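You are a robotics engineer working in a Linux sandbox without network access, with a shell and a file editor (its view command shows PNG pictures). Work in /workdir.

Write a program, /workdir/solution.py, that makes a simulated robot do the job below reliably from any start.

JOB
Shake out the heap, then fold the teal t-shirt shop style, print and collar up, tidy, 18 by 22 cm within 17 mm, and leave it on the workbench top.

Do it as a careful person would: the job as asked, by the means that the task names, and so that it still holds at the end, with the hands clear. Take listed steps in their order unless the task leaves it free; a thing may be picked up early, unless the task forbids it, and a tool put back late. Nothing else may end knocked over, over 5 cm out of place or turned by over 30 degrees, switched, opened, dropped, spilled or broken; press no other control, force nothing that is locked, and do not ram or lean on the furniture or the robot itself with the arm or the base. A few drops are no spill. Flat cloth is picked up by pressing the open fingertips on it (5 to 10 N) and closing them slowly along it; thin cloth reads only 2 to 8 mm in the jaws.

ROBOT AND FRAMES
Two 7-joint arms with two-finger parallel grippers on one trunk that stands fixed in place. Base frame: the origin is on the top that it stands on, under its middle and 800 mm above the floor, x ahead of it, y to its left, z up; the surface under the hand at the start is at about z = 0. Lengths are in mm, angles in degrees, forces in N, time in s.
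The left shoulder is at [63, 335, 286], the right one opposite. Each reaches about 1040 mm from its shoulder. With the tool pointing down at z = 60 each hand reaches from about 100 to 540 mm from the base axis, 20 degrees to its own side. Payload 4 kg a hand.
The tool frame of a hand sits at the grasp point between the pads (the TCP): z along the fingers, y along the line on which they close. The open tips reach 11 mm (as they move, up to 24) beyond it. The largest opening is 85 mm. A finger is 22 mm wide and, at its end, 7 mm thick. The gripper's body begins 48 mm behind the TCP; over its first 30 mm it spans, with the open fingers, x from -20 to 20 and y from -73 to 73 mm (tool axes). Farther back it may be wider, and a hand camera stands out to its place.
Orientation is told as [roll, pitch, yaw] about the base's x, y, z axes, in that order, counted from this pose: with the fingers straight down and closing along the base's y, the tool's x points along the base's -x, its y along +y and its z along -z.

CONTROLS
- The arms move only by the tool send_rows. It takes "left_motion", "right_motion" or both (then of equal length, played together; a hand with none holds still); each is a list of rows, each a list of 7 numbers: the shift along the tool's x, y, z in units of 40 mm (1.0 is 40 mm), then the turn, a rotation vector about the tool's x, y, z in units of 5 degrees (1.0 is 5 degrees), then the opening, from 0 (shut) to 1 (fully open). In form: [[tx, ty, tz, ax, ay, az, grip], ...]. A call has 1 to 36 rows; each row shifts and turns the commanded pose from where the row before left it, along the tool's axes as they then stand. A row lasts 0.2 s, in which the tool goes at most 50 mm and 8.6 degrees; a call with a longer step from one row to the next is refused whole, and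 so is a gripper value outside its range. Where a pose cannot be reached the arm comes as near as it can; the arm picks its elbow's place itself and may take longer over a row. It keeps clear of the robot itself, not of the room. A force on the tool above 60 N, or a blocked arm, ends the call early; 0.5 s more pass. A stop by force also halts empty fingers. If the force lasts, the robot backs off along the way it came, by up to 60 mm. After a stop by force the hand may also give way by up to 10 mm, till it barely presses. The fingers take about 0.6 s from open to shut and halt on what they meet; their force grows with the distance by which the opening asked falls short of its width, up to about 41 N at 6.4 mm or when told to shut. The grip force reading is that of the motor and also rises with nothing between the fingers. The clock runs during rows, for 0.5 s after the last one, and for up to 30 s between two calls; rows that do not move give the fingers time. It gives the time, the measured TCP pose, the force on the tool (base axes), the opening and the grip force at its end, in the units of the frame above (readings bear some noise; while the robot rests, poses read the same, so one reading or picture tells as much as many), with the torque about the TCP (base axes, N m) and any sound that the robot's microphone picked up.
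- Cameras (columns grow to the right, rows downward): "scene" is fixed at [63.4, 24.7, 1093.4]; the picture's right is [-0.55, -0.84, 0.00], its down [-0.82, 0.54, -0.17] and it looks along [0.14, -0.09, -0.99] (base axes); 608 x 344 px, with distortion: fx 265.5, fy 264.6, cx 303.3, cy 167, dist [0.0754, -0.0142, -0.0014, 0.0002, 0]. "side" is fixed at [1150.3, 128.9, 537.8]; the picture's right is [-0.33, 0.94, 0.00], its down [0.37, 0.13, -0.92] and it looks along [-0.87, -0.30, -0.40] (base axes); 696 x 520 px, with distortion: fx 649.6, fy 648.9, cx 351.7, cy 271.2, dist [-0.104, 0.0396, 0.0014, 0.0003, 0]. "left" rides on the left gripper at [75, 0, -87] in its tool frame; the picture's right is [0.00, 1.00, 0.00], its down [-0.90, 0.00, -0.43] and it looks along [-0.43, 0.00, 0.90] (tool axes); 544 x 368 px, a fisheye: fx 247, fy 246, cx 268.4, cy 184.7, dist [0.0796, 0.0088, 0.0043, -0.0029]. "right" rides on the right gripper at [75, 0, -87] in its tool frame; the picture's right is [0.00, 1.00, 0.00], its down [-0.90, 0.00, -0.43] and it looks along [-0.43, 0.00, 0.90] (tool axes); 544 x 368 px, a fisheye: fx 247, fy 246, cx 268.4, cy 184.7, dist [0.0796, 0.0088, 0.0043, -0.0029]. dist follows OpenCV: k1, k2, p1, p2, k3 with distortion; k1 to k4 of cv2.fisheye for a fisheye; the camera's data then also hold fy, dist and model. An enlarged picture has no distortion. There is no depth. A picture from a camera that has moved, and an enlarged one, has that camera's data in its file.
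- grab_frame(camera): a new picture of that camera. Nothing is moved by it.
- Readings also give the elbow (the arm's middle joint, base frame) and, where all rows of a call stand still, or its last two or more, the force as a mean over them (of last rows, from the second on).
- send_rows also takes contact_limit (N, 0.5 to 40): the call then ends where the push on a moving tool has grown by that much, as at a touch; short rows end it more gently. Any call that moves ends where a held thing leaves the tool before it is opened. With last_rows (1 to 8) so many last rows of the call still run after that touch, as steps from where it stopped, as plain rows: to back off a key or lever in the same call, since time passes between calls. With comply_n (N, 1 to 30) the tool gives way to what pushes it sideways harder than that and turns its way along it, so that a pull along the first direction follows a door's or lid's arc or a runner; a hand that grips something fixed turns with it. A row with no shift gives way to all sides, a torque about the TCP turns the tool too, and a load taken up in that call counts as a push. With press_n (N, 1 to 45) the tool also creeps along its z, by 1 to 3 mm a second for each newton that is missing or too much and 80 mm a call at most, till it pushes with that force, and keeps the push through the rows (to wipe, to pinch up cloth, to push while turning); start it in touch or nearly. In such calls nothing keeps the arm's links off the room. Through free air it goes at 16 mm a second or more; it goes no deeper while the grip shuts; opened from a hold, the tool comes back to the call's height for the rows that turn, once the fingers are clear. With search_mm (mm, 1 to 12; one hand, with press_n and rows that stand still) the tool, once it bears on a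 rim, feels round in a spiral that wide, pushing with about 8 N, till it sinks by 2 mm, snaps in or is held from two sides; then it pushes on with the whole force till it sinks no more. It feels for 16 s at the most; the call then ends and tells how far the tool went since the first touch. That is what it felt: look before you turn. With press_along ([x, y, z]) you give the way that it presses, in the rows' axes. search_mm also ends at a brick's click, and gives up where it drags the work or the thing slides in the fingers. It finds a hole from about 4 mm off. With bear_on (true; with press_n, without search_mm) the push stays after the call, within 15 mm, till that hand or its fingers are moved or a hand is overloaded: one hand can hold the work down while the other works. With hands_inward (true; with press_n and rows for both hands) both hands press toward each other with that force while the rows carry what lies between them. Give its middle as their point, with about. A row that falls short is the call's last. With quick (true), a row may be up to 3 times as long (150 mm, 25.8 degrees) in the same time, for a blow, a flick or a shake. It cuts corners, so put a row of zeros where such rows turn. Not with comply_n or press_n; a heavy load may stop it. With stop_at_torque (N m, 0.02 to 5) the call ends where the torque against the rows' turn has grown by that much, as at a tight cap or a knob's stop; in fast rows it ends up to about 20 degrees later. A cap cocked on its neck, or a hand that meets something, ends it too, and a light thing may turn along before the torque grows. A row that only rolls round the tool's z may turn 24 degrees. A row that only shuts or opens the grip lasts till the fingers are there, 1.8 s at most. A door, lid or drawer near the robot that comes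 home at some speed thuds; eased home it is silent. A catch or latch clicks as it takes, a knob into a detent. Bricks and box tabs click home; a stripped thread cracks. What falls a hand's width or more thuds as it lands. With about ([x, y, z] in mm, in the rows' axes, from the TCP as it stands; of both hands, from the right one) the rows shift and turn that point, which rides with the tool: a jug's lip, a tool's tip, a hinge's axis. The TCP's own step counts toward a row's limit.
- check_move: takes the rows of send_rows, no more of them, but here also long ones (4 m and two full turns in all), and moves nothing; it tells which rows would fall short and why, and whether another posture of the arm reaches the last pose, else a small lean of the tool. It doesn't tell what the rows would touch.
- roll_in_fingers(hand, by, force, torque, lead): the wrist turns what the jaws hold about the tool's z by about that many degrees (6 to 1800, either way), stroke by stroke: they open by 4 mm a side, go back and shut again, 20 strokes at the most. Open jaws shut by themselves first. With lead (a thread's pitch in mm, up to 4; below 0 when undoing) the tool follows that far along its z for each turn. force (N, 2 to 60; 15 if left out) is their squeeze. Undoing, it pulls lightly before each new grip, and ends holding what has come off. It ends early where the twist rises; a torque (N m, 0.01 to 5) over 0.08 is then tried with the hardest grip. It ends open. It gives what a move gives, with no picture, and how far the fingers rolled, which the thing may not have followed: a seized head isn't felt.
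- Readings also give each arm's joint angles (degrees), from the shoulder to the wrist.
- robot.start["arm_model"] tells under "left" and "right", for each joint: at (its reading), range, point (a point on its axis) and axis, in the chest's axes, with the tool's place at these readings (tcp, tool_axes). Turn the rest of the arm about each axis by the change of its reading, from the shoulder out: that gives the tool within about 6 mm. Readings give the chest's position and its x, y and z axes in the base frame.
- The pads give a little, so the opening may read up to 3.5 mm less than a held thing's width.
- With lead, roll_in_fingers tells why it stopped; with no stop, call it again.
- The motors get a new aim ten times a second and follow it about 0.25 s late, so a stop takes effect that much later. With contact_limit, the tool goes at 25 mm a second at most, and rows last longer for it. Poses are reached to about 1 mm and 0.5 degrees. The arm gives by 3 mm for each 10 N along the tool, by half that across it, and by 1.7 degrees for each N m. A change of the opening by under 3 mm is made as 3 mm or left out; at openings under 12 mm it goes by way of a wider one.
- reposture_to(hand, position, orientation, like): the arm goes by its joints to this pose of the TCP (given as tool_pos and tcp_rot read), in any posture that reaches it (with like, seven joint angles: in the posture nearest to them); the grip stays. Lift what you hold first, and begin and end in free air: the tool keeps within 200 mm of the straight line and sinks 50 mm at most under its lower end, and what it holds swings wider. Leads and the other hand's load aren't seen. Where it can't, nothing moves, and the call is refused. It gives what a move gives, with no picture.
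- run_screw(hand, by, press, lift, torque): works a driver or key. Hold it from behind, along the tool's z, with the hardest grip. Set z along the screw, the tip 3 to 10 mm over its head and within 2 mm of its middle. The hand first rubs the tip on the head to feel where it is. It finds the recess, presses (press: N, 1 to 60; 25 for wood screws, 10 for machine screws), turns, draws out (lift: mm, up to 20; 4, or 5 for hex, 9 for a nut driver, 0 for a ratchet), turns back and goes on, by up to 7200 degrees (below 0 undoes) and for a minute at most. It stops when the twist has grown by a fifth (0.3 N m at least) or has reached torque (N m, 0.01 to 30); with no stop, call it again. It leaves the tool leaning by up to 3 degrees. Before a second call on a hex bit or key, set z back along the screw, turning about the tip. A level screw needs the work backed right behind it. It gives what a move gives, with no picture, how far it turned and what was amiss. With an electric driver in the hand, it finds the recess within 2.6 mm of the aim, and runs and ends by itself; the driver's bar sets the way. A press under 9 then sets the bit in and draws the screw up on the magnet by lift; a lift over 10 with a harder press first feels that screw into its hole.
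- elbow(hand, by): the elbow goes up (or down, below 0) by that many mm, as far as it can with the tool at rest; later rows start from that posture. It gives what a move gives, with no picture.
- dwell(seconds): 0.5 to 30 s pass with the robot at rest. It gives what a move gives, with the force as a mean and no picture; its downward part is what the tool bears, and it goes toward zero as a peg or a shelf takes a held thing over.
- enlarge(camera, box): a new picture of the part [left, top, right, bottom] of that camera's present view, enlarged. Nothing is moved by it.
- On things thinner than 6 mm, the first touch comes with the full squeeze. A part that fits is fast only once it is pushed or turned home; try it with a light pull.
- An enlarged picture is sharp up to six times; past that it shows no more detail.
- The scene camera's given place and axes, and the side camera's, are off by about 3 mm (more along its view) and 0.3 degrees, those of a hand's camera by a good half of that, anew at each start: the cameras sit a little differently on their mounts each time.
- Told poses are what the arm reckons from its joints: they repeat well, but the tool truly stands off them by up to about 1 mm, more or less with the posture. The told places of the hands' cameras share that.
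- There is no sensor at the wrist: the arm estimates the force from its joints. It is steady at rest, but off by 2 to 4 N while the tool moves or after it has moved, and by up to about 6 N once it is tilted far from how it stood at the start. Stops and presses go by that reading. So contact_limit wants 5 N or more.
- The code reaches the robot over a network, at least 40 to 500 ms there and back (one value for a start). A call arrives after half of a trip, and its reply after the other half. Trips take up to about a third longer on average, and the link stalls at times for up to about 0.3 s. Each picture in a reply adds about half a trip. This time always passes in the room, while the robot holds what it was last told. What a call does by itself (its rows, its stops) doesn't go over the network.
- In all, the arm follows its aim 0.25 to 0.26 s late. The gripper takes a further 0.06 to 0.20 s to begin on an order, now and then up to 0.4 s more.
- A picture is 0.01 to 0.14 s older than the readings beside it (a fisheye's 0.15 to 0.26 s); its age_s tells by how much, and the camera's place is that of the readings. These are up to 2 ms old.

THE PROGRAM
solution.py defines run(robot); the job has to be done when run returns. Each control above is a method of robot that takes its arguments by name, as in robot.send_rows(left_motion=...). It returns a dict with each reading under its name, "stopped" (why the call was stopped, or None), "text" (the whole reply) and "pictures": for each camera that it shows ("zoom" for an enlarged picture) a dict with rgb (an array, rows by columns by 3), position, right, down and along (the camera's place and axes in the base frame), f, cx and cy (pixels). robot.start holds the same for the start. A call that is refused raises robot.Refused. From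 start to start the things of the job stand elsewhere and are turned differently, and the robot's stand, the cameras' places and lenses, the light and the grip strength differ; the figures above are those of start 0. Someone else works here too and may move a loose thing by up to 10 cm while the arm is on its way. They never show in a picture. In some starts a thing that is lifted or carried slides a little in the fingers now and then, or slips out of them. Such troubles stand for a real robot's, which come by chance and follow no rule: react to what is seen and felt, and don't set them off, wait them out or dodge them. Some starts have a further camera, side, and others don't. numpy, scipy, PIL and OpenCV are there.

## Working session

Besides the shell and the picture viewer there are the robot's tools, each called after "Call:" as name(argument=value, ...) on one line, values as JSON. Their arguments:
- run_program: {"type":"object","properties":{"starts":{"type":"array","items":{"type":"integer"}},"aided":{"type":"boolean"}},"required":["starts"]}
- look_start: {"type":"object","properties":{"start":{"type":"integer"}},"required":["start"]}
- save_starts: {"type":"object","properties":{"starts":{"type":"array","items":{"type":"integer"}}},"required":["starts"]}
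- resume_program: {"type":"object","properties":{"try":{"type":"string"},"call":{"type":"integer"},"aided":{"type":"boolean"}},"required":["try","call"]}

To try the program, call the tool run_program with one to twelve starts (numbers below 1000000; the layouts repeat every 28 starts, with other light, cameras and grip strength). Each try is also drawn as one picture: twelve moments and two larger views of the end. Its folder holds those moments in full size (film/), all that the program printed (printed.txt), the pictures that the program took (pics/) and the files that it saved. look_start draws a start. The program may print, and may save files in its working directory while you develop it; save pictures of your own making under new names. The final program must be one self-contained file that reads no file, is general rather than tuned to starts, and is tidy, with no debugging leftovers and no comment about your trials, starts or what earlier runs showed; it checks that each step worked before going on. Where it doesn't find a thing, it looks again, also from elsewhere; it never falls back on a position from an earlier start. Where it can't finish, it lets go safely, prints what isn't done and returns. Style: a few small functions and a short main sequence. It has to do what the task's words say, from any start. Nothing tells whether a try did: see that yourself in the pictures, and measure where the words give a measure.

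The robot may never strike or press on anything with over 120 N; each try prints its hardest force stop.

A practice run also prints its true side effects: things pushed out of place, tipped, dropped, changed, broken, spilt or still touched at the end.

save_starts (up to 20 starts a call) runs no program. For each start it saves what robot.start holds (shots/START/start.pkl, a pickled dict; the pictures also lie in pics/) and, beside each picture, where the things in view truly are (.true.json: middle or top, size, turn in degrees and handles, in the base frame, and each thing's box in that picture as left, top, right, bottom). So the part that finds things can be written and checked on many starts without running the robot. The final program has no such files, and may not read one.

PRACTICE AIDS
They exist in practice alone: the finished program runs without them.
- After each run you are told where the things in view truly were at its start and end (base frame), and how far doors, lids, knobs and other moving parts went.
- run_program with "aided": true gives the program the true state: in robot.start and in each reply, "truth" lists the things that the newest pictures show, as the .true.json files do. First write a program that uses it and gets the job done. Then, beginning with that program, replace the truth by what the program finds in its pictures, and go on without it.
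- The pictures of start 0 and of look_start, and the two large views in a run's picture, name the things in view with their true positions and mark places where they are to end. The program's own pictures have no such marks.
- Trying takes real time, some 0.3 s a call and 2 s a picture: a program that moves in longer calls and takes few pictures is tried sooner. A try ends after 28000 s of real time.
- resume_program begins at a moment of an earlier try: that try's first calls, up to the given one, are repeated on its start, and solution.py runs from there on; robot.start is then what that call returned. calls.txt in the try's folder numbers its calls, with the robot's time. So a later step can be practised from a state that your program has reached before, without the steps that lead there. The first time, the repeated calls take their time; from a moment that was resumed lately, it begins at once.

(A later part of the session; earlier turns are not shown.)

```bash
cd /workdir && cat dev/shirt.py dev/paths.py
```

```text
# ---------------------------------------------------------------- the shirt

def both_sides(half):
    half = np.array(half, float)
    return np.vstack([half, half[::-1] * [-1, 1]])


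COLLAR, HEM, SIDE = 13.0, -418.0, 155.0
INSET, TIP_INSET = 26.0, 32.0    # how far inside an edge or a tip the cloth is held
OUTLINE = both_sides([(10, -3), (30, 0), (52, COLLAR), (62, 4), (143, -34), (200, -72), (249, -115),
                      (189, -187), (SIDE, -170), (SIDE, HEM)])
RIM = along(OUTLINE, 6)
BODY = RIM[np.where(RIM[:, 1] > -190, np.abs(RIM[:, 0]) < 120, True)]
HEM_END, SHOULDERS = RIM[RIM[:, 1] < -300], RIM[RIM[:, 1] > -60]
CUFF = RIM[(RIM[:, 0] > 150) & (RIM[:, 1] > -215)] - OUTLINE[6]
PRINT = np.mgrid[-56:57:4, -212:-95:4].reshape(2, -1).T
COVER = np.vstack([along(OUTLINE, 50), np.mgrid[-90:91:60, -360:-59:60].reshape(2, -1).T])


class Sight:
    """The shirt's silhouette on the bench. The scene camera counts only where no hand's camera sees."""

    def __init__(self, view, middle):
        self.grid = Grid(middle, 1020, 2)
        teal, seen, light = np.zeros((3, self.grid.count, self.grid.count), np.float32)
        for rgb, clear, close in view.layers(self.grid, 4):
            weight = clear * (1.0 if close else 0.01)
            teal, seen, light = teal + weight * bridge(is_teal(rgb), 5), seen + weight, light + weight * rgb[..., 0]
        self.take(largest_part(bridge(teal > 0.6 * seen, 4)))
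        if self.area:
            self.hidden = (seen[grow(self.mask, 4) & ~self.mask] == 0).mean()
            light /= seen + 1e-6
            self.printed = grow(self.mask, -2) & (light > 1.8 * np.median(light[self.mask]))

    def take(self, mask):
        self.mask, self.area = mask, mask.sum() * self.grid.cell ** 2
        self.depth = cv2.GaussianBlur(depth_in(mask), (0, 0), 1) * self.grid.cell
        if self.area:
            self.middle = self.grid.xy[mask].mean(0)
            self.rim = self.grid.xy[mask & ~grow(mask, -1)]
            self.hull = cv2.convexHull(self.rim.astype(np.float32))[:, 0].astype(float)

    def depth_at(self, xy):
        cells = self.grid.cells(xy).astype(np.float32).reshape(1, -1, 2)
        return cv2.remap(self.depth, cells, None, cv2.INTER_LINEAR, borderMode=cv2.BORDER_REPLICATE)[0]

    def print_area(self):
        return self.printed.sum() * self.grid.cell ** 2

    def print_offset(self, frame):
        """How far to the side the print lies in a frame."""
        return abs(np.percentile(within(frame, self.grid.xy[self.printed])[:, 0], [3, 97]).mean())

    def collar_slant(self, frame):
        """How much farther one peak of the folded shirt's collar reaches than the other."""
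        x, y = within(frame, self.rim).T
        return abs(y[x < -20].min() - y[x > 20].min())

    def face_up(self, frame):
        return self.grid.read(self.printed, place(frame, PRINT)).mean() > 0.035

    def fit(self, angles=range(0, 360, 4)):
        """The frame, at about one of some angles, in which most of the shirt's outline lies on the silhouette's edge."""
        fits = [least_squares(lambda f: self.depth_at(place(f, RIM)), frame, loss="arctan", f_scale=7,
                              jac=self.slopes, max_nfev=25) for frame in self.guesses(angles)]
        return min(fits, key=lambda fit: fit.cost).x

    def slopes(self, frame):
        steps = np.diag([1, 1, 0.3])
        return np.stack([(self.depth_at(place(frame + d, RIM)) - self.depth_at(place(frame - d, RIM)))
                         / (2 * d.sum()) for d in steps], -1)

    def guesses(self, angles):
        coarse = cv2.GaussianBlur(self.mask.astype(np.float32), (0, 0), 4)[::3, ::3]
        edges = 0.004 * coarse - cv2.Laplacian(coarse, -1)
        centre, found = np.array([0, HEM / 2]), []
        for angle in angles:
            turned = place(np.array([0.0, 0.0, angle]), np.vstack([OUTLINE, (0, 0)]) - centre)
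            stencil = np.zeros((101, 101), np.float32)
            cv2.fillPoly(stencil, [np.rint(turned[:-1] / (3 * self.grid.cell) + 50).astype(np.int32)], 1)
            _, score, _, cell = cv2.minMaxLoc(cv2.filter2D(edges, -1, stencil, borderType=cv2.BORDER_CONSTANT))
            found.append((score, *(self.grid.place(3 * np.array(cell)) + turned[-1]), angle))
        return np.array(sorted(found, reverse=True))[:8, 1:]

    def matches(self, frame, points):
        """The share of some outline points that lie on the silhouette's edge."""
        return (np.abs(self.depth_at(place(frame, points))) < 11).mean()

    def edge(self, frame, mark):
        """The place to pinch the rim near a mark (a point and the way outward there)."""
        point, outward = place(frame, mark[:1])[0], place(frame * (0, 0, 1), mark[1:])[0]
        offsets = self.rim - point
        score = offsets @ outward - (offsets @ across(outward)) ** 2 / 40 - 3 * over(norm(offsets) - 60)
        return self.rim[np.argmax(score)] - INSET * outward

    def bounds(self, frame, y=0, reach=np.inf):
        """The silhouette's lowest and highest x and y in a frame; if so wanted, of its part near some y."""
        rim = within(frame, self.rim)
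        offsets = np.abs(rim[:, 1] - y)
        rim = rim[offsets <= offsets.min() + reach]
        return np.array([rim.min(0), rim.max(0)])

    def squared(self, frame):
        """The frame, near a given one, along the sides of the silhouette's rectangle."""
        down, right = np.gradient(cv2.GaussianBlur(self.depth, (0, 0), 3))
        normals = (right + 1j * down)[np.abs(self.depth) < 3]
        angle = frame[2] + wrap(np.angle((normals ** 4).sum(), deg=True) / 4 - frame[2], 90)
        low, high = self.bounds(np.array([0, 0, angle]))
        return np.append(place(np.array([0, 0, angle]), [((low[0] + high[0]) / 2, high[1] - COLLAR)])[0], angle)

    def tip(self, point):
        """A place to pinch the tip of cloth at a point of the rim, and the way that the tip points."""
        near = self.grid.xy[self.mask & (norm(self.grid.xy - point) < 45)]
        outward = unit(point - near.mean(0))
        return point - TIP_INSET * outward, outward

    def tips(self):
        """Corners of the silhouette, each with how blunt it is."""
        cover = cv2.GaussianBlur(self.mask.astype(np.float32), (0, 0), 20 / self.grid.cell)
        corners, found = self.hull, []
        while len(corners):
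            blunt = self.grid.read(cover, corners)
            found.append((corners[np.argmin(blunt)], blunt.min()))
            corners = corners[norm(corners - found[-1][0]) > 50]
        return found

    def cuff_likeness(self, point):
        """How well a sleeve's outline fits the rim at a tip, less how well a hem corner's two straight edges do."""
        def shares(outline):
            return (np.abs(self.grid.read(self.depth, place(frames, outline))) < 7).mean(-1)

        frames = np.mgrid[-8:9:4, -8:9:4, :360:3].reshape(3, -1).T + np.append(point, 0)
        edges = shares([(x, 0) for x in range(30, 191, 10)])
        second_edge = edges[np.abs(wrap(frames[:, 2] - frames[np.argmax(edges), 2])) > 20].max()
        return max(shares(CUFF).max(), shares(CUFF * (-1, 1)).max()) - second_edge

    def corners(self, frame, near, reach):
        """How to pinch the silhouette's corners near a point of a frame and near its mirror image, if both are there."""
        found = []
        for point in place(frame, near * np.array([(1, 1), (-1, 1)])):
            corner, blunt = min(self.tips(), key=lambda tip: norm(tip[0] - point) + 300 * tip[1])
            if norm(corner - point) > reach or blunt > 0.42:
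                return None
            found.append(self.tip(corner))
        return found

    def ends(self):
        """The two points of the silhouette that lie farthest apart."""
        distance = norm(self.hull[:, None] - self.hull)
        return self.hull[list(np.unravel_index(np.argmax(distance), distance.shape))]


# ---------------------------------------------------------------- paths, in the cloth's frame

WIDTH, LENGTH, TOLERANCE = 180.0, 220.0, 17.0
OFF_CENTRE = 23.0    # how far from the middle the print may end
CREASE = 85.0    # where the sides are folded; the last fold widens the shirt a little
STRIP, HANG = 480.0, 540.0    # the shirt's length when it hangs from a tip, and the hand's height then
SIDE_BENDS, TOP_BEND = (17.0, 3.0), 18.0    # cloth that a fold's bend takes up
SLACK = 15.0    # how far a pinch moves before the cloth follows it
MIRROR = np.array([-1, 1])

# Marks: places on the outline, each with the way outward there.
SLEEVE = np.array([(245, -112), (1, 0)])
HEM_CORNER = np.array([(SIDE, HEM), (0.71, -0.71)])
HEM_SIDE = np.array([(SIDE, HEM + 20), (1, 0)])
SHOULDER = np.array([(80, -4), (0.42, 0.91)])


def grips_at(*marks):
    return np.array([point - TIP_INSET * outward for point, outward in marks])


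def laying(grips, shape):
    """Both hands' paths from where the cloth hangs from two grips to where it lies drawn out."""
    onward = across(unit(grips[0] - grips[1]))
    onward *= np.sign((grips[0] - shape.mean(0)) @ onward)
    length = grips[0] @ onward - (shape @ onward).min()
    behind = np.array([length + 30, length - 20, 0.72 * length, 0.48 * length, 0.24 * length, 0])
    return at(grips[:, None] - behind[:, None] * onward, np.maximum(behind, 10))


def turning(start, end, aside=0, twist=0):
    """Both hands' paths between two pairs of places, as if they held a bar, and the bar's turn up to the end.

    On a detour the bar swerves aside and twists.
    """
    share = np.linspace(0, 1, 6)[1:, None]
    bulge = np.sin(np.pi * share)
    first, last = (pair[0][..., None, :] - pair[1][..., None, :] for pair in (start, end))
    turns = wrap(heading(last) - heading(first)) * share[:, 0] + twist * bulge[:, 0]
    span = (1 - share) * norm(first[..., :2])[..., None] + share * norm(last[..., :2])[..., None]
    half = at(span * toward(heading(first) + turns), 0) / 2
    begin, finish = ((pair[0] + pair[1])[..., None, :] / 2 for pair in (start, end))
    middle = begin + share * (finish - begin) + at(aside * bulge * across(unit((finish - begin)[..., :2])), 0)
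    return (middle + half)[..., :-1, :], (middle - half)[..., :-1, :], turns


def arc(start, end, landing, pull=0):
    """A fold's path from a pinch to its landing. A pull first draws the whole shirt outward, away from the landing."""
    outward, angles = unit(np.subtract(start, end)), np.linspace(0.5, np.pi, 7)
    pulled, end = start + (pull and pull + SLACK) * outward, end + pull * outward
    share = (1 - np.cos(angles)) / 2
    heights = 0.42 * norm(end - pulled) * np.sin(angles) + landing * share
    return np.vstack([at(start, 0), at(pulled, 14), at(pulled + share[:, None] * (end - pulled), heights)])


def side_fold(grips, creases, pull=0):
    """The paths that fold a side over, held at its sleeve and near its hem. The creases are the fold's x there."""
    return [arc((x, y), (2 * crease - x + np.sign(crease) * bend, y), landing, pull)
            for (x, y), crease, bend, landing in zip(grips, creases, SIDE_BENDS, (16, 12))]


def plain_side_fold(side, pull=0):
    return side_fold(np.array([(188, -112), (SIDE - INSET, HEM + 25)]) * (side, 1), [side * CREASE] * 2, pull)


def top_fold(grips):
    """The paths that fold the collar's end down onto the hem, and draw it taut as it lands."""
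    paths = np.array([arc((x, y), (x, 2 * (COLLAR - LENGTH) - y - TOP_BEND), 22) for x, y in grips])
    paths[:, -1, 1] -= SLACK
    return paths


PLAIN_TOP_FOLD = top_fold([(66, -27), (-66, -27)])
HEM_GRIPS = grips_at(HEM_CORNER, HEM_CORNER * MIRROR)
SPREAD_HEM = np.array([(132, -260), (-132, -260)])    # where these lie once the shirt has been laid down by its cuffs

# The room that the shirt takes: laid down by two far corners, flat, swept by its shoulders as they land, and with its sides folded.
SPREAD = np.vstack([along(both_sides([(235, 0), (190, -260), (90, -310)]), 50),
                    np.mgrid[-150:151:75, -225:-74:75].reshape(2, -1).T])
FLAT = np.clip(np.vstack([COVER, along(OUTLINE[8:12], 25)]), (-210, HEM), 210)
SWEPT = both_sides([(30, 45), (90, 40), (150, 25), (190, -10)])
BAND = along(both_sides([(CREASE, COLLAR), (CREASE, HEM - 30)]), 60)
```

```bash
cd /workdir && cat dev/plan.py
```

```text
# ---------------------------------------------------------------- choosing places

LIMIT = 380    # the highest cost of a step that is still tried
PULLS = (1, 0), (1, 90), (-1, 90)
DETOURS = list(itertools.product((0, -70, 70), (0, -60, 60)))
POST = np.array([-35.0, 0.0])    # the mast, seen from above, where it passes the wrists
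LEANS = np.mgrid[-30:61:15, 0:29:14].reshape(2, -1).T    # outward, and with the wrist to the arm's own side
SIDE_LEANS = np.linspace(-35, 35, len(LEANS))[:, None]    # of a pinch, in which both fingertips touch the bench


def other(hand):
    return HANDS[1 - HANDS.index(hand)]


def keep_off(distance, least):
    return 20 * over(least - 15 - distance) + 7 * over(least - distance) + 0.5 * over(least + 50 - distance)


def lean_cost(lean, height):
    return lean * np.where(height < 100, 0.6, 0.2) + 5 * over(lean - 32 - height / 4) + 15 * over(lean - 42 - height / 4)


def clash(a, b):
    """The cost of two arms' nearness. Each is given by its camera and its joints."""
    (camera_a, arm_a), (camera_b, arm_b) = ((links[..., :2, :], links[..., 1:, :]) for links in (a, b))
    return keep_off(np.minimum.reduce([apart(arm_a, arm_b), apart(camera_a, arm_b) + 48, apart(camera_b, arm_a) + 48,
                                       apart(camera_a, camera_b) + 55]), 125)


class Planner:
    """Costs, roughly in mm of shortfall, of places for the hands and the cloth.

    Rough costs see the arms from above; they pick the few places for which the arms' links are worked out.
    """

    def __init__(self, arms, bench):
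        self.arms, self.bench, self.sites = arms, bench, None
        self.foot = {h: np.array([at(shoulder, 0), shoulder]) for h, shoulder in arms.shoulder.items()}
        radius, height, lean = np.meshgrid(np.arange(5, 1500, 10), np.arange(0, 640, 20), np.arange(-35, 71, 5),
                                           indexing="ij")
        shoulder, ahead = arms.shoulder["left"], np.array([1.0, 0.0])
        strain = arm_links(shoulder, at(shoulder[:2] + radius[..., None] * ahead, height), lean[..., None] * ahead)[1]
        self.table = (3 * strain + lean_cost(np.abs(lean), height)).min(-1)

    def extent(self, hand, tips):
        """How far out the arm reaches, seen from above: near its base the wrist lies beyond the fingers."""
        offset = (tips - self.arms.shoulder[hand])[..., :2]
        return self.arms.shoulder[hand][:2] + unit(offset) * np.maximum(norm(offset), 275)[..., None]

    def tight(self, hand, tips):
        """The cost of places for the fingers: near things on the bench, the robot's feet or the bench's rim."""
        room, free, inland = (self.bench.read(name, tips) for name in ("room", "free", "inland"))
        low = (3 * over(48 - np.where(tips[..., 2] <= 10, room, free)) + 0.7 * over(80 - free) + 0.2 * over(60 - inland)
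               + keep_off(norm(tips[..., :2]), 115))
        share = np.clip((140 - tips[..., 2]) / 80, 0, 1)
        return (share * low + (1 - share) * 4 * over(40 - inland)
                + keep_off(norm((tips - self.arms.shoulder[hand])[..., :2]), 150)
                + 8 * over(np.abs(self.arms.bearing(hand, tips)) - 135))

    def effort(self, hand, tips):
        """The rough cost of places for one hand."""
        shoulder, extent = self.arms.shoulder[hand], self.extent(hand, tips)
        radius = np.minimum(norm((tips - shoulder)[..., :2]), 1490)
        mast, base = (gap(post, shoulder, extent) for post in (POST, self.arms.shoulder[other(hand)]))
        return (self.table[(radius / 10).astype(int), np.rint(tips[..., 2] / 20).astype(int)] + self.tight(hand, tips)
                + keep_off(mast, 110) + keep_off(base, 135) + 4 * over(-50 - self.bench.read("aloft", extent)))

    def crowding(self, left, right):
        """The rough cost of the arms' nearness to each other."""
        a, b = (self.arms.shoulder[h][:2] for h in HANDS)
        left, right = self.extent("left", left), self.extent("right", right)

        def parted(p, q, start, end):
            return ((p - start) * across(end - start)).sum(-1) * ((q - start) * across(end - start)).sum(-1) < 0

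        distance = np.minimum(gap(left, b, right), gap(right, a, left))
        return 7 * over(140 - np.where(parted(a, left, b, right) & parted(b, right, a, left), -distance, distance))

    def posture(self, hand, p, yawed=True):
        """An arm's camera and joints at poses, and the cost of these. Their yaws may be left open."""
        tips, leans, foot = p[..., :3], p[..., 4:6], self.foot[other(hand)]
        links, strain = arm_links(self.arms.shoulder[hand], tips, leans)
        cost = (4 * strain + 15 * over(strain - 20) + lean_cost(norm(leans), tips[..., 2]) + self.tight(hand, tips)
                + keep_off(apart(links, MAST), 105) + keep_off(apart(links, foot), 125)
                + 4 * over(-90 - self.bench.read("aloft", links[..., 1, :])))
        low, high = self.arms.yaw_range(hand, links, leans)
        links = np.concatenate([links[..., :1, :] - at(yawed * 80 * toward(p[..., None, 3]), 0), links], -2)
        if yawed:
            twist, knuckles = np.maximum(low - p[..., 3], p[..., 3] - high), 65 * toward(p[..., 3] + 90)
            free = np.minimum(*(self.bench.read("free", tips[..., :2] + side * knuckles) for side in (1, -1)))
            cost += 0.15 * over(twist + 60) + np.where(tips[..., 2] == 0, 8, 2) * over(twist)
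            cost += np.where(tips[..., 2] < 40, 4 * over(25 - free) + 0.5 * over(50 - free), 0)
            cost += sum(3 * over(90 - apart(links[..., :2, :], post)) for post in (MAST, *self.foot.values()))
        return links, cost

    def square_yaw(self, hand, path, beside):
        """The yaw that closes along a path: with the camera away from the other hand, if the last joint allows."""
        yaw, away = (heading(p[..., i, :] - path[..., 1, :])[..., None] for p, i in ((path, -1), (beside, 1)))
        yaw, middles = away + wrap(yaw + 90 - away, 180), self.arms.bearing(hand, path) + 180
        yaw += 180 * (np.abs(wrap(yaw - middles)).max(-1, keepdims=True) > 145)
        return middles[..., :1] + wrap(yaw - middles[..., :1])

    def leaning(self, paths, square=False):
        """The costs along a path for each hand, and the poses in which the hands keep clear of each other.

        A square pinch at a path's start closes along the path, so the hand can only lean to the side there.
        """
        options, each = [], np.arange(paths[0].size // 3)
        for hand, path, beside in zip(HANDS, paths, paths[::-1]):
            shoulder = self.arms.shoulder[hand]
            outward = unit((path - shoulder)[..., None, :2])
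            leans = LEANS[:, :1] * outward - np.sign(shoulder[1]) * LEANS[:, 1:] * across(outward)
            yaw = self.square_yaw(hand, path, beside) if square else np.zeros(1)
            if square:
                leans[..., 0, :, :] = SIDE_LEANS * toward(yaw)
            poses = pose(path[..., None, :], yaw[..., None], leans).reshape(len(each), -1, 7)
            options.append((poses, *self.posture(hand, poses, square)))
        poses, links, costs = zip(*options)
        picks = [cost.argmin(1) for cost in costs]
        for i in (0, 1, 0):
            fixed = each, picks[1 - i]
            total = costs[i] + costs[1 - i][fixed][:, None] + clash(links[i], links[1 - i][fixed][:, None])
            picks[i] = total.argmin(1)
        return total.min(1).reshape(paths[0].shape[:-1]), [p[each, pick] for p, pick in zip(poses, picks)]

    def paths(self, left, right, rough=False, square=False):
        """The cost of one path for each hand: its worst point, and a little of the rest."""
        if rough:
            cost = 0.5 * (self.effort("left", left) + self.effort("right", right)) + 0.1 * self.crowding(left, right)
        else:
            cost = self.leaning((left, right), square)[0]
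        return cost.max(-1) + 0.3 * cost.mean(-1)

    def folding(self, frames, paths, rough=False):
        """The costs of a fold's two paths in a frame: with the left hand on the first, and on the second."""
        paths = [place(frames, path[[0, 1, 3, 5, 6, -1]]) for path in paths]
        costs = np.array([self.paths(*order, rough, square=True) for order in (paths, paths[::-1])])
        return costs + 4 * over(costs - LIMIT) + 3 * over(40 - self.bench.read("free", sum(paths)[..., 1, :] / 2))

    def finishing(self, frames, side, pull, rough=False):
        """The cost of what is left once the shirt has been pulled to one side and that side has been folded."""
        frames = at(place(frames, [(side * pull, 0)])[..., 0, :], frames[..., 2])
        return (0.3 * pull + self.cramped(place(frames, BAND), 30)
                + sum(self.folding(frames, fold, rough).min(0) for fold in (plain_side_fold(-side), PLAIN_TOP_FOLD)))

    def cramped(self, points, margin=15):
        """The cost of cloth that lies at some points: worst against the robot or a thing, milder over the bench's rim."""
        posts = np.min([norm(points - post[:2]) for post in (MAST[0], *self.arms.shoulder.values())], 0)
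        short = over(margin - self.bench.read("room", points))
        return (2 * short.max(-1) + 5 * short.mean(-1) + 10 * over(72 - posts.min(-1))
                + 10 * over(-self.bench.read("free", points).min(-1)))

    def places(self, shape, cost, margin=15, count=300):
        """Good frames for cloth of some shape, several at each angle, with their costs."""
        spots = self.bench.spots(0, 4)
        spots, found = spots[norm(spots - (250, 0)) < 800], []
        for angle in np.arange(-180, 180, 7.5):
            cramped = self.cramped(place(at(spots, angle), shape), margin)
            free = np.argsort(cramped)[:(cramped < 2 * cramped.min() + 700).sum()]
            frames = at(spots[free], angle)
            rough = cramped[free] + cost(frames, True)
            found += [(rough[i] + 15 * rank, *frames[i]) for rank, i in enumerate(np.argsort(rough)[:20])]
        frames = np.array(sorted(found))[:count, 1:]
        return frames, self.cramped(place(frames, shape), margin) + cost(frames, False)

    def fold_places(self):
        """The frames in which the flat shirt can best be folded, with their costs."""
        def cost(frames, rough):
            folds = [self.folding(frames, plain_side_fold(side, pull), rough).min(0) + self.finishing(frames, side, pull, rough)
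                     for side, pull in PULLS[:1 if rough else None]]
            return np.min(folds, 0) + 12 * over(-self.bench.read("free", place(frames, SWEPT))).max(-1)

        if self.sites is None:
            frames, costs = self.places(FLAT, cost, count=220)
            self.sites = frames[np.argsort(costs)[:90]]
        costs = self.cramped(place(self.sites, FLAT)) + cost(self.sites, False)
        return self.sites[np.argsort(costs)], np.sort(costs)

    def leads(self, held, ends, detours=DETOURS):
        """The best ways to carry the cloth from two places to two ends: each hand's path, the turn, and what it costs."""
        options, costs = [], []
        for aside, twist in detours:
            left, right, turns = turning(at(held, 200), ends, aside, twist)
            brushing = 3 * over(30 - self.bench.read("free", np.linspace(left, right, 5))).max((0, -1))
            options.append((left, right, turns, brushing + 0.2 * abs(aside) + 0.3 * abs(twist) + 0.15 * np.abs(turns[..., -1])))
            costs.append(options[-1][-1] + self.paths(left, right, rough=True))
        best = np.argmin(costs, 0)
        return [np.array(part)[(best, *np.indices(best.shape))] for part in zip(*options)]

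    def lay(self, frames, paths, held=None, rough=False):
        """The cost of taking cloth that is held at two places to two paths in a frame, and along them."""
        ways, carrying = [place(frames, path[[0, 2, 4, 5]]) for path in paths], 0
        if held is not None:
            *leads, _, carrying = self.leads(held, [way[..., 0, :] for way in ways], DETOURS[:1 if rough else None])
            ways = [np.concatenate(parts, -2) for parts in zip(leads, ways)]
        return self.paths(*ways, rough) + carrying + 0.05 * self.crowding(*ways).max(-1)

    def hem_lay(self, held, step, frames, folding):
        """The best of some frames in which to lay the shirt by its hem, with what the lay and the folds there cost."""
        costs = self.lay(frames, laying(HEM_GRIPS[::step], COVER), held)
        best = np.argmin(costs + 6 * over(costs - LIMIT) + folding)
        return frames[best], costs[best], folding[best]

    def sleeve_hand(self):
        """The hand that had best hold the shirt's own left side."""
        sites = self.fold_places()
        left, right = (sum(self.hem_lay(None, step, *sites)[1:]) for step in (-1, 1))
        note(f"sleeve hand {left:.0f} {right:.0f} best place {sites[0][0].round()} {sites[1][0]:.0f}")
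        return "left" if left < right else "right"

    def strip(self, hand, start, head_hand):
        """Where one hand hangs and shakes the shirt, and the frame in which it then draws it out."""
        def cost(frames, rough):
            ends = {h: place(frames, [(0, 0 if h == head_hand else 30 - STRIP, 0)]) for h in HANDS}
            drawing = self.effort(hand, place(frames, [(0, -STRIP, 300), (0, -STRIP / 2, 160), (0, 0, 0)])).max(-1)
            return (self.paths(*ends.values(), rough) + drawing + 0.1 * self.crowding(*ends.values())[..., 0]
                    + 0.05 * norm(ends[other(head_hand)][..., 0, :2] - start))

        frames, costs = self.places([(0, y) for y in np.linspace(-STRIP, -60, 6)], cost, 110)
        frame = frames[np.argmin(costs)]
        tail, behind = place(frame, [(0, -STRIP), (0, -STRIP - 80)])
        spots = self.bench.spots(0)
        ways = np.concatenate([np.linspace(end, spots, 7, axis=1)[:, 1:] for end in (start, tail)], 1)
        costs = (self.effort(hand, at(spots, HANG)) + self.effort(hand, at(ways, 300)).max(-1)
                 + self.cramped(ways, 100) + 0.1 * norm(spots - start) + 0.3 * norm(spots - behind))
        return spots[np.argmin(costs)], frame

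    def grip(self, hand, way, outward, turns=0, beside=None, square=False):
        """A way of poses with its yaws, and its first lean, chosen for a pinch. The other hand's way may lie beside it."""
        swivel, lean = (grid.ravel() for grid in np.meshgrid(np.arange(-90, 91, 10), np.arange(-35, 36, 3.5)))
        middle = self.arms.bearing(hand, way[0]) + 180
        yaw = middle + wrap(heading(outward) + np.array([[90], [-90]]) + swivel - middle)
        ways = pose(way[:, :3], yaw[..., None] + turns, way[:, 4:6])
        ways[..., 0, 4:6] = lean[:, None] * toward(yaw)
        links, costs = self.posture(hand, ways)
        if beside is not None:
            costs += clash(links, self.posture(other(hand), beside)[0])
        costs -= costs.min((0, 1))
        cost = costs[..., 0] + costs[..., 1:].max(-1, initial=0) + 0.8 * np.abs(swivel) + square * 8 * over(np.abs(swivel) - 15)
        note(f"grip {hand} cost {cost.min():.0f} swivel {swivel[np.argmin(cost) % len(swivel)]} lean {lean[np.argmin(cost) % len(lean)]}")
        return ways[np.unravel_index(np.argmin(cost), cost.shape)]

    def ways(self, paths, outwards, turns=0, square=False):
        """The poses of both hands along paths that begin with a pinch."""
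        ways = self.leaning(paths, square)[1]
        for i in (0, 1, 0):
            ways[i] = self.grip(HANDS[i], ways[i], outwards[i], turns, ways[1 - i], square)
        return dict(zip(HANDS, ways))

    def viewpoints(self, target, turn):
        """Poses from which the hands' cameras see a place, for the hands that can get there."""
        offsets = np.vstack([r * toward(np.arange(turn, turn + 360, 20)) for r in (100, 170, 240, 310, 380)])
        tips = np.vstack([at(target + offsets, z) for z in (330, 380, 430)])
        leans = unit(target - tips[:, :2]) * np.degrees(np.arctan(norm(target - tips[:, :2]) / tips[:, 2]))[:, None]
        plain = 0.5 * (430 - tips[:, 2]) + 2 * over(norm(leans) - 22) + 0.3 * over(-self.bench.read("room", tips) - 60)
        costs = {}
        for hand in HANDS:
            shoulder = self.arms.shoulder[hand]
            links, strain = arm_links(shoulder, tips, leans)
            wrists = links[:, 1]
            clear = np.minimum(gap(POST, shoulder, wrists), gap(POST, wrists, tips))
            costs[hand] = (plain + 10 * strain + 5 * over(185 - clear) + 0.02 * norm((tips - shoulder)[:, :2])
                           + 5 * over(230 - gap(self.arms.shoulder[other(hand)], wrists, tips))
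                           + 4 * over(-80 - self.bench.read("aloft", wrists)))
        both = (costs["left"][:, None] + costs["right"] + 4 * self.crowding(tips[:, None], tips)
                + 3 * over(280 - norm(tips[:, None, :2] - tips[:, :2])))
        picks = dict(zip(HANDS, np.unravel_index(np.argmin(both), both.shape)))
        if both.min() > 260:
            hand = min(HANDS, key=lambda h: costs[h].min())
            picks = {hand: np.argmin(costs[hand])}
        poses = {}
        for hand, i in picks.items():
            middle = self.arms.bearing(hand, tips[i]) + 180
            twist = wrap(heading(leans[i]) + 180 - middle)
            poses[hand] = pose(tips[i], middle + (twist if abs(twist) < 150 else wrap(twist, 180)), leans[i], OPEN)
        return poses

    def parking(self, hand, busy):
        """A resting pose clear of the places that the other hand goes to."""
        shoulder = self.arms.shoulder[hand]
        spots = at(shoulder[:2] + 330 * toward(np.sign(shoulder[1]) * np.arange(-50, 101, 10)), 330)[:, None]
        clear = np.minimum(gap(spots, self.arms.shoulder[other(hand)], busy), gap(busy, shoulder, spots)).min(-1)
        costs = (3 * over(280 - clear) + 0.4 * over(-self.bench.read("room", spots[:, 0]))
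                 + 10 * over(-self.bench.read("aloft", spots[:, 0])) + 0.05 * norm(spots[:, 0] - self.arms.now(hand)[:3]))
        spot = spots[np.argmin(costs), 0]
        return self.arms.reach(hand, spot, self.arms.bearing(hand, spot) + 180)
```

```bash
cd /workdir && cat dev/act.py dev/main.py
```

```text
# ---------------------------------------------------------------- handling the cloth

PRESS = 2.3    # how far below their first touch the closing fingers aim
RELEASE = (1, 1, 18), (2, 4, 36), (4, 8, 36), (30, 28, 36), (30, 130, 36)    # onward, upward, opening


def shortening(opening):
    """How far the fingertips draw back as they open."""
    return 13.3 * (opening / OPEN) ** 2.8


class Worker:
    def __init__(self, robot):
        self.robot, self.arms, self.bench = robot, Arms(robot), Bench()
        self.planner = Planner(self.arms, self.bench)
        self.cloth = None    # where the shirt lies
        self.held = []    # where it was last let go
        self.tried = []    # where steps have failed

    def travel(self, goals, busy=None):
        """Takes empty hands to their goals. A hand without one is parked clear of the other's places."""
        arms, planner = self.arms, self.planner
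        busy = np.array([p[:3] for p in goals.values()]) if busy is None else busy
        goals = {h: goals[h] if h in goals else planner.parking(h, busy) for h in HANDS}
        first, second = sorted(HANDS, key=lambda h: planner.crowding(
            *(goals[h][:3] if each == h else arms.now(each)[:3] for each in HANDS)))
        if not arms.swing(first, goals[first]):
            arms.swing(second, planner.parking(second, np.linspace(arms.now(first), goals[first], 5)[:, :3]))
            if not arms.swing(first, goals[first]):
                arms.circle(first, goals[first])
        if not arms.swing(second, goals[second]):
            arms.circle(second, goals[second])

    def view_of(self, target, turn=0):
        goals = self.planner.viewpoints(target, turn)
        self.travel(goals)
        self.arms.follow({h: [p] for h, p in goals.items()})
        return View([self.robot.grab_frame(camera=c)["pictures"][c] for c in ("scene", *goals)], self.arms.bodies())

    def survey(self):
        """Finds the shirt and maps the bare bench around it and between the arms."""
        pictures = self.robot.start["pictures"]
        first = View([pictures[c] for c in ("scene", *HANDS)], self.arms.bodies())
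        self.cloth = self.bench.find_cloth(first)
        if self.cloth is not None:
            self.bench.add(first, self.cloth)
        second = self.view_of(np.array([280.0, 0.0]))
        self.cloth = self.bench.find_cloth(second) if self.cloth is None else self.cloth
        sight = self.look()
        self.bench.add(second, self.cloth)
        return sight

    def look(self):
        for attempt, elsewhere in enumerate([(300, 0), (400, 450), (400, -450), (100, 750), (100, -750), (300, 0)]):
            with contextlib.suppress(Trouble):
                view = self.view_of(np.array(elsewhere, float) if self.cloth is None else self.cloth, 7 * attempt)
                self.cloth = self.bench.find_cloth(view)
                sight = None if self.cloth is None else Sight(view, self.cloth)
                if sight and sight.area > 12000 and sight.hidden < 0.08 + 0.1 * attempt:
                    self.cloth = sight.middle
                    self.bench.add(view, self.cloth)
                    return sight
        raise Unfinished("the shirt is not to be seen")

    def worn(self, spots):
        """A cost that keeps the hands from places where a step has failed."""
        return sum((3 * over(60 - norm(spots[..., :2] - before)) for before in self.tried), 0 * spots[..., 0])

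    def reaching(self, corners):
        """The cost of pinching two corners, the first with the left hand."""
        spots = at([spot for spot, _ in corners], 0)
        return self.planner.paths(*spots[:, None]) + 0.1 * self.planner.crowding(*spots) + self.worn(spots).max()

    def pinch(self, ways, outwards, height=18):
        """Presses the open fingertips on the cloth where the ways begin, and closes them along it.

        The finger that stands farther in stays in its place, so that the cloth is not drawn along.
        """
        arms, starts, inward = self.arms, {}, {}
        for (hand, way), outward in zip(ways.items(), outwards):
            closing = toward(way[0, 3] + 90)
            inward[hand] = at(-closing * (outward @ closing) / 2, 0)
            starts[hand] = way[0] + pose(-PINCH * inward[hand], 0, opening=PINCH)
            self.tried.append(way[0, :2])
        self.travel({h: arms.reach(h, at(p, 150), p[3], p[4:6], PINCH) for h, p in starts.items()},
                    np.vstack([*ways.values()])[:, :3])
        arms.follow({h: [*(arms.reach(h, at(p, z), p[3], p[4:6], PINCH) for z in (110, 85, 62)),
                         *(p + pose(UP * z, 0) for z in (44, 30, height))] for h, p in starts.items()})
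        for hand, p in starts.items():
            if not arms.follow({hand: [p - pose(UP * 14, 0)]}, step=5, contact_limit=6):
                raise Trouble("the fingers did not meet the bench")
        openings = np.append(np.linspace(PINCH, 0, 9)[1:], 0)
        rises = shortening(PINCH) - shortening(openings) - PRESS
        arms.follow({h: arms.now(h) + pose(np.outer(PINCH - openings, inward[h]) + np.outer(rises, UP), 0,
                                           opening=openings - PINCH) for h in ways})
        if not all(arms.holds(h) for h in ways):
            raise Trouble("the fingers closed on nothing")
        del self.tried[-len(ways):]

    def carry(self, ways, part=slice(None), **options):
        """Takes the hands along a part of their ways, leaning them further where the arms' reach needs it."""
        return self.arms.follow({h: [self.arms.reach(h, p[:3], p[3], p[4:6]) for p in way[part]]
                                 for h, way in ways.items()}, **options)

    def set_down(self, ways, first, step):
        """Takes the hands to the ends of their ways and lets go."""
        self.carry(ways, slice(first, None), step=step)
        self.release(list(ways), unit(sum(way[-1, :2] - way[-3, :2] for way in ways.values())))
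        self.held = [way[-1, :2] for way in ways.values()]

    def release(self, hands, onward):
        """Opens the fingers, slips them off the cloth's edge and lifts them."""
        ways = {}
        for hand in hands:
            p = self.arms.now(hand)
            rise = 0.4 * np.abs(p[4:6] @ toward(p[3] + 90))
            ways[hand] = [self.arms.reach(hand, p[:3] + at(onward[:2] * ahead, up + rise), p[3], p[4:6], opening)
                          for ahead, up, opening in RELEASE]
        with contextlib.suppress(Trouble):
            self.arms.follow(ways, step=30)

    def shake(self, hands, stroke, times):
        down = {h: np.append(self.arms.tool(h)[1].T @ (-stroke * UP / 40), [0, 0, 0, 0]) for h in hands}
        stopped = self.arms.send({h: [row.tolist(), (-row).tolist()] * times for h, row in down.items()}, quick=True)
        if stopped:
            raise Trouble(stopped)

    def let_go(self, hand):
        p = self.arms.now(hand)
        with contextlib.suppress(Trouble):
            self.arms.follow({hand: [self.arms.reach(hand, at(p, z), p[3], p[4:6], PINCH)
                                     for z in (p[2] + 2, p[2] + 4, p[2] + 6, max(p[2] + 8, 200))]})

    def put_down(self):
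        """Lets go of whatever is held, low over the bare bench, and lifts the hands."""
        arms = self.arms
        first, last = sorted(HANDS, key=lambda h: (arms.holds(h), self.bench.read("room", arms.now(h))))
        self.let_go(first)
        p = arms.now(last)
        if arms.holds(last) and p[2] > 100:
            spots = self.bench.spots(60)
            costs = self.planner.effort(last, at(spots, 100)) + 0.3 * norm(spots - p[:2]) + 2 * over(150 - self.bench.read("room", spots))
            self.cloth = spots[np.argmin(costs)]
            above, low = (arms.reach(last, at(self.cloth, z)) for z in (max(p[2], 300), 90))
            arms.swing(first, self.planner.parking(first, np.linspace(p, above, 5)[:, :3]))
            try:
                arms.follow({last: [above, low]})
            except Trouble:
                arms.swing(last, low)
        self.let_go(last)

    def shake_out(self, sight, tips):
        """Lifts the shirt by one of some tips, shakes it, and draws it out."""
        arms, planner = self.arms, self.planner

        def cost(choice):
            hand, point, own = choice
            spot = at(sight.tip(point)[0], 0)
            again = any(norm(spot[:2] - before) < 70 for before in self.held)
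            return planner.effort(hand, spot) + 600 * own - 0.3 * norm(point - sight.middle) + 150 * again + self.worn(spot)

        hand, point, _ = min(((h, *tip) for h in HANDS for tip in tips), key=cost)
        spot, outward = sight.tip(point)
        hang, frame = planner.strip(hand, spot, planner.sleeve_hand())
        tail, head = place(frame, [(0, -STRIP), (0, 0)])
        onward = unit(head - tail)
        path = np.array([at(spot, 0), at(spot, 200), at(hang, HANG), at(tail + 50 * onward, STRIP - 30),
                         at(tail + 250 * onward, 240), at(head, 10)])
        if norm(hang - tail) > 200:
            path[3:5, 2] = 250, 150
        bearings = arms.bearing(hand, path)
        first = planner.grip(hand, pose(path, 0), outward, bearings - bearings[0])
        way = {hand: pose(path, planner.grip(hand, first[-1:], onward)[0, 3] + bearings - bearings[-1])}
        way[hand][:2], way[hand][2, 3] = first[:2], bearings[2] + 180
        self.pinch(way, [outward], 24)
        self.carry(way, slice(1, 3))
        arms.raise_elbows()
        self.shake([hand], 70, 3)
        self.set_down(way, 3, 36)
        self.cloth = (head + tail) / 2

    def stretch(self, ways, first):
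        """Draws the hands apart till the cloth is taut, and widens the rest of their ways to suit."""
        arms, span = self.arms, ways["left"][first, :3] - ways["right"][first, :3]
        away = {"left": pose(unit(span), 0), "right": pose(-unit(span), 0)}
        self.carry({h: way + 70 * away[h] for h, way in ways.items()}, [first], step=8, contact_limit=5)
        for hand in HANDS:
            ways[hand][first:] += away[hand] * (norm(arms.now("left")[:2] - arms.now("right")[:2]) - 16 - norm(span)) / 2

    def lay(self, corners, paths, frame, stretch=False):
        """Lifts the shirt by two corners, shakes it, and lays it down along two paths in a frame."""
        spots, outwards = zip(*corners)
        laid = [place(frame, path) for path in paths]
        *leads, turns, _ = self.planner.leads(spots, [path[0] for path in laid])
        turns = np.pad(np.append([0, 0], turns), (0, len(laid[0]) - 1), "edge")
        ways = self.planner.ways([np.vstack([at(spot, 0), at(spot, 120), *parts]) for spot, *parts in zip(spots, leads, laid)],
                                 outwards, turns)
        self.tried.append(frame[:2])
        self.pinch(ways, outwards)
        self.carry(ways, slice(1, 7))
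        self.arms.raise_elbows()
        if stretch:
            self.stretch(ways, 6)
            self.carry(ways, [6])
        self.shake(HANDS, 50, 2)
        self.set_down(ways, 7, 35)
        self.tried.pop()
        self.cloth = np.mean([path[-4, :2] for path in laid], 0)

    def lay_best(self, plans):
        """Makes the cheapest of some lays, each given by its cost and its arguments. Tells whether there was one."""
        if plans:
            note(f"chosen {min(plans, key=lambda plan: plan[0])[3].round()} costs {[round(plan[0]) for plan in plans[::4]]}")
            self.lay(*min(plans, key=lambda plan: plan[0])[1:])
        return bool(plans)

    def spread(self, corners):
        """Holds the shirt taut by two far corners, so that it falls open. Tells whether they were in reach.

        If the corners are its own right and left cuff, in that order, it comes to lie on its print.
        """
        planner, plans = self.planner, []
        grips = np.array([(1, 0), (-1, 0)]) * min(0.5 * norm(corners[0][0] - corners[1][0]), 200)
        sites, folding = (part[:30] for part in planner.fold_places())
        for step in (1, -1):
            held, reaching = [spot for spot, _ in corners[::step]], self.reaching(corners[::step])
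            paths = laying(grips[::step], SPREAD)

            def cost(frames, rough):
                hem = planner.paths(*(place(frames, [(x, y, 0)]) for x, y in SPREAD_HEM[::step]), rough)
                return planner.lay(frames, paths, held, rough) + np.minimum(hem, 250) + self.worn(frames)

            if reaching < LIMIT:
                frames, costs = planner.places(SPREAD, cost, count=120)
                for i in np.argsort(costs)[:8]:
                    after = sum(planner.hem_lay(place(frames[i], SPREAD_HEM[::step]), step, sites, folding)[1:])
                    plans.append((reaching + costs[i] + 0.5 * after, corners[::step], paths, frames[i], True))
        return self.lay_best(plans)

    def lay_by_hem(self, corners):
        """Lays the shirt out by its hem, where it can be folded. Tells whether that was in reach."""
        plans = []
        sites, folding = self.planner.fold_places()
        for step in (1, -1):
            held, reaching = [spot for spot, _ in corners[::step]], self.reaching(corners[::step])
            frame, carrying, after = self.planner.hem_lay(held, step, sites, folding + self.worn(sites))
            note(f"option {step} reach {reaching:.0f} lay {carrying:.0f} folding {after:.0f} goal {frame.round()}")
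            if reaching < LIMIT and carrying < 1.2 * LIMIT:
                plans.append((reaching + carrying + after, corners[::step], laying(HEM_GRIPS[::step], COVER), frame))
        return self.lay_best(plans)

    def best_fold(self, frame, folds):
        """The cheapest of some folds, each given with a cost of its own: its whole cost, and each hand's path."""
        plans = []
        for cost, fold in folds:
            paths, costs = [place(frame, path) for path in fold], self.planner.folding(frame, fold)
            plans.append((cost + costs.min() + sum(self.worn(path[0]) for path in paths), paths[::(1, -1)[costs.argmin()]]))
        cost, paths = min(plans, key=lambda plan: plan[0])
        note(f"fold cost {cost:.0f} own {self.planner.paths(*paths, square=True):.0f} via {[within(frame, p[[0, 1, -1]]).round().astype(int).tolist() for p in paths]}")
        return cost, paths

    def fold(self, paths):
        """Pinches the cloth where two paths begin and carries it over along them."""
        outwards = [unit(path[1, :2] - path[-1, :2]) for path in paths]
        ways = self.planner.ways(paths, outwards, square=True)
        self.pinch(ways, outwards)
        self.set_down(ways, 1, 30)
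        self.cloth = np.mean([path[-1, :2] for path in paths], 0)


# ---------------------------------------------------------------- the job

TIME_LIMIT = 2600.0


def lies_ready(worker, sight, frame):
    """Whether the shirt lies flat on its print, with both sleeves out, in a place where it can be folded."""
    low, high = sight.bounds(frame)
    note(f"body {sight.matches(frame, BODY):.2f} low {low.round()} high {high.round()}")
    return (sight.matches(frame, BODY) > 0.77 and abs(high[1] - COLLAR) < 15 and min(-low[0], high[0]) > SIDE + 15
            and not sight.face_up(frame)
            and worker.best_fold(frame, next_folds(worker.planner, sight, frame, 0))[0] < 3 * LIMIT)


def tips_to_lift(sight, chance):
    """The silhouette's tips, each with a cost: sharp ones first, and cuffs once the cloth is open enough to tell."""
    return [(point, blunt - 0.7 * (sight.area > 35000) * sight.cuff_likeness(point) + chance * np.random.random())
            for point, blunt in sight.tips()]


def open_further(worker, sight, frame, steps):
    """One step toward a flat shirt: by the hem, the cuffs, the ends or one tip. Names the step.

    No step is made thrice in a row, and the longer it takes, the more the choice of a tip is left to chance.
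    """
    face_up = sight.face_up(frame)
    hem_flat = sight.area > 85000 and sight.matches(frame, HEM_END) > 0.65
    cuffs_out = sight.area > 70000 and sight.matches(frame, SHOULDERS) > 0.52 or hem_flat and face_up
    hem = hem_flat and steps[-2:] != ["hem"] * 2 and sight.corners(frame, HEM_CORNER[0], 55)
    cuffs = cuffs_out and steps[-2:] != ["cuffs"] * 2 and sight.corners(frame, SLEEVE[0], 110)
    if hem and not (face_up and cuffs) and worker.lay_by_hem(hem):
        return "hem"
    if cuffs and worker.spread(cuffs[::-1] if face_up else cuffs):
        return "cuffs"
    ends = steps[-1:] == ["tip"] and sorted(sight.ends(), key=lambda end: -norm(end - worker.held[0]))
    if ends and norm(ends[0] - ends[1]) > 330 and worker.spread([sight.tip(end) for end in ends]):
        return "ends"
    worker.shake_out(sight, tips_to_lift(sight, min(0.15 * steps.count("tip"), 0.6)))
    return "tip"


def flatten(worker, sight):
    """Shakes the shirt out until it lies flat on its print. Gives the last look at it, and its frame."""
    steps = []
    while not lies_ready(worker, sight, frame := sight.fit()):
        note(f"area {sight.area} share {sight.matches(frame, RIM):.2f} print {sight.print_area()} folding - {steps[-1:]}", sight, frame)
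        if worker.arms.reading["time_s"] > TIME_LIMIT:
            raise Unfinished("the shirt could not be laid flat and folded tidily in time")
        try:
            steps.append(open_further(worker, sight, frame, steps))
        except Trouble as trouble:
            print("Starting a step over:", trouble)
            worker.put_down()
        sight = worker.look()
    note(f"area {sight.area} share {sight.matches(frame, RIM):.2f} print {sight.print_area()} folding - ready", sight, frame)
    return sight, frame


def find_again(worker, frame):
    """Looks at the shirt during the folds. Gives the look, its frame near a given one, and how many folds it shows."""
    sight = worker.look()
    width, length = np.ptp(sight.bounds(frame), axis=0)
    made = 3 if length < 330 else 2 if width < 250 else 1 if width < 375 else 0
    frame = sight.squared(frame) if made > 1 else sight.fit(frame[2] + np.arange(-16, 17, 4))
    note(f"rect {np.ptp(sight.bounds(frame), axis=0).round()} made {made} bounds {sight.bounds(frame).round().tolist()} fill {sight.area / np.ptp(sight.bounds(frame), axis=0).prod():.2f} print {sight.print_area()} frame {frame.round()} tidy {is_tidy(sight, frame, made)}", sight, frame)
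    return sight, frame, made


def is_tidy(sight, frame, made):
    """Whether the shirt has the shape that it should have after so many folds."""
    low, high = sight.bounds(frame)
    (width, length), fill = high - low, sight.area / (high - low).prod()
    if made < 2:
        return sight.matches(frame, BODY) > 0.5 and (made == 0 or abs(min(-low[0], high[0]) - CREASE) < OFF_CENTRE)
    if made == 2:
        return abs(width - WIDTH) < TOLERANCE and length > 400 and fill > 0.85
    return (max(abs(width - WIDTH), abs(length - LENGTH)) < TOLERANCE - 3 and fill > 0.85 and sight.print_area() > 4000
            and sight.print_offset(frame) < OFF_CENTRE and sight.collar_slant(frame) < 12)


def next_folds(planner, sight, frame, made):
    """Ways to make the next fold, each with a cost: one side onto the back, the other, the collar's end onto the hem."""
    def grips(*marks):
        return within(frame, [sight.edge(frame, mark) for mark in marks])

    if made == 2:
        return [(0, top_fold(grips(SHOULDER, SHOULDER * MIRROR) - (0, 4)))]
    if made == 1:
        side = np.sign(sight.bounds(frame)[:, 0].sum())
        edges = np.array([sight.bounds(frame, y, 30)[int(side < 0), 0] for y in (-110, -370)])
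        choices = [(0, side, edges + side * (2 * CREASE + 2), 0)]
    else:
        choices = [(planner.finishing(frame, side, pull), side, [side * CREASE] * 2, pull)
                   for side in (1, -1) for pull in (0, 50, 80, 110)]
    folds = []
    for cost, side, creases, pull in choices:
        sleeve, hem = grips(SLEEVE * (side, 1), HEM_SIDE * (side, 1))
        folds += [(cost + 1.5 * inward + upward, side_fold([sleeve - (side * inward, 0), hem + (0, upward)], creases, pull))
                  for inward in np.arange(0, 1 + over(abs(sleeve[0]) - 170), 20) for upward in (0, 25, 50)]
    return folds


def fold_up(worker, sight, frame):
    """Folds the flat shirt, checking each fold. Gives the last look at it, and its size if it came out right."""
    made = 0
    for _ in range(6):
        try:
            worker.fold(worker.best_fold(frame, next_folds(worker.planner, sight, frame, made))[1])
        except Trouble as trouble:
            print("Starting a fold over:", trouble)
            worker.put_down()
        sight, frame, made = find_again(worker, frame)
        if not is_tidy(sight, frame, made):
            break
        if made == 3:
            return sight, tuple(np.ptp(sight.bounds(frame), axis=0))
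    print("The folds are not tidy; shaking the shirt out again.")
    return sight, None


def run(robot):
    robot = instrument(robot)
    worker = Worker(robot)
    try:
        sight, size = worker.survey(), None
        while size is None and worker.arms.reading["time_s"] < TIME_LIMIT:
            sight, size = fold_up(worker, *flatten(worker, sight))
        print("Folded to %.0f by %.0f mm." % size if size else "Not done: the folds did not come out tidy.")
    except (Trouble, Unfinished) as trouble:
        print("Not done:", trouble)
        worker.put_down()
```

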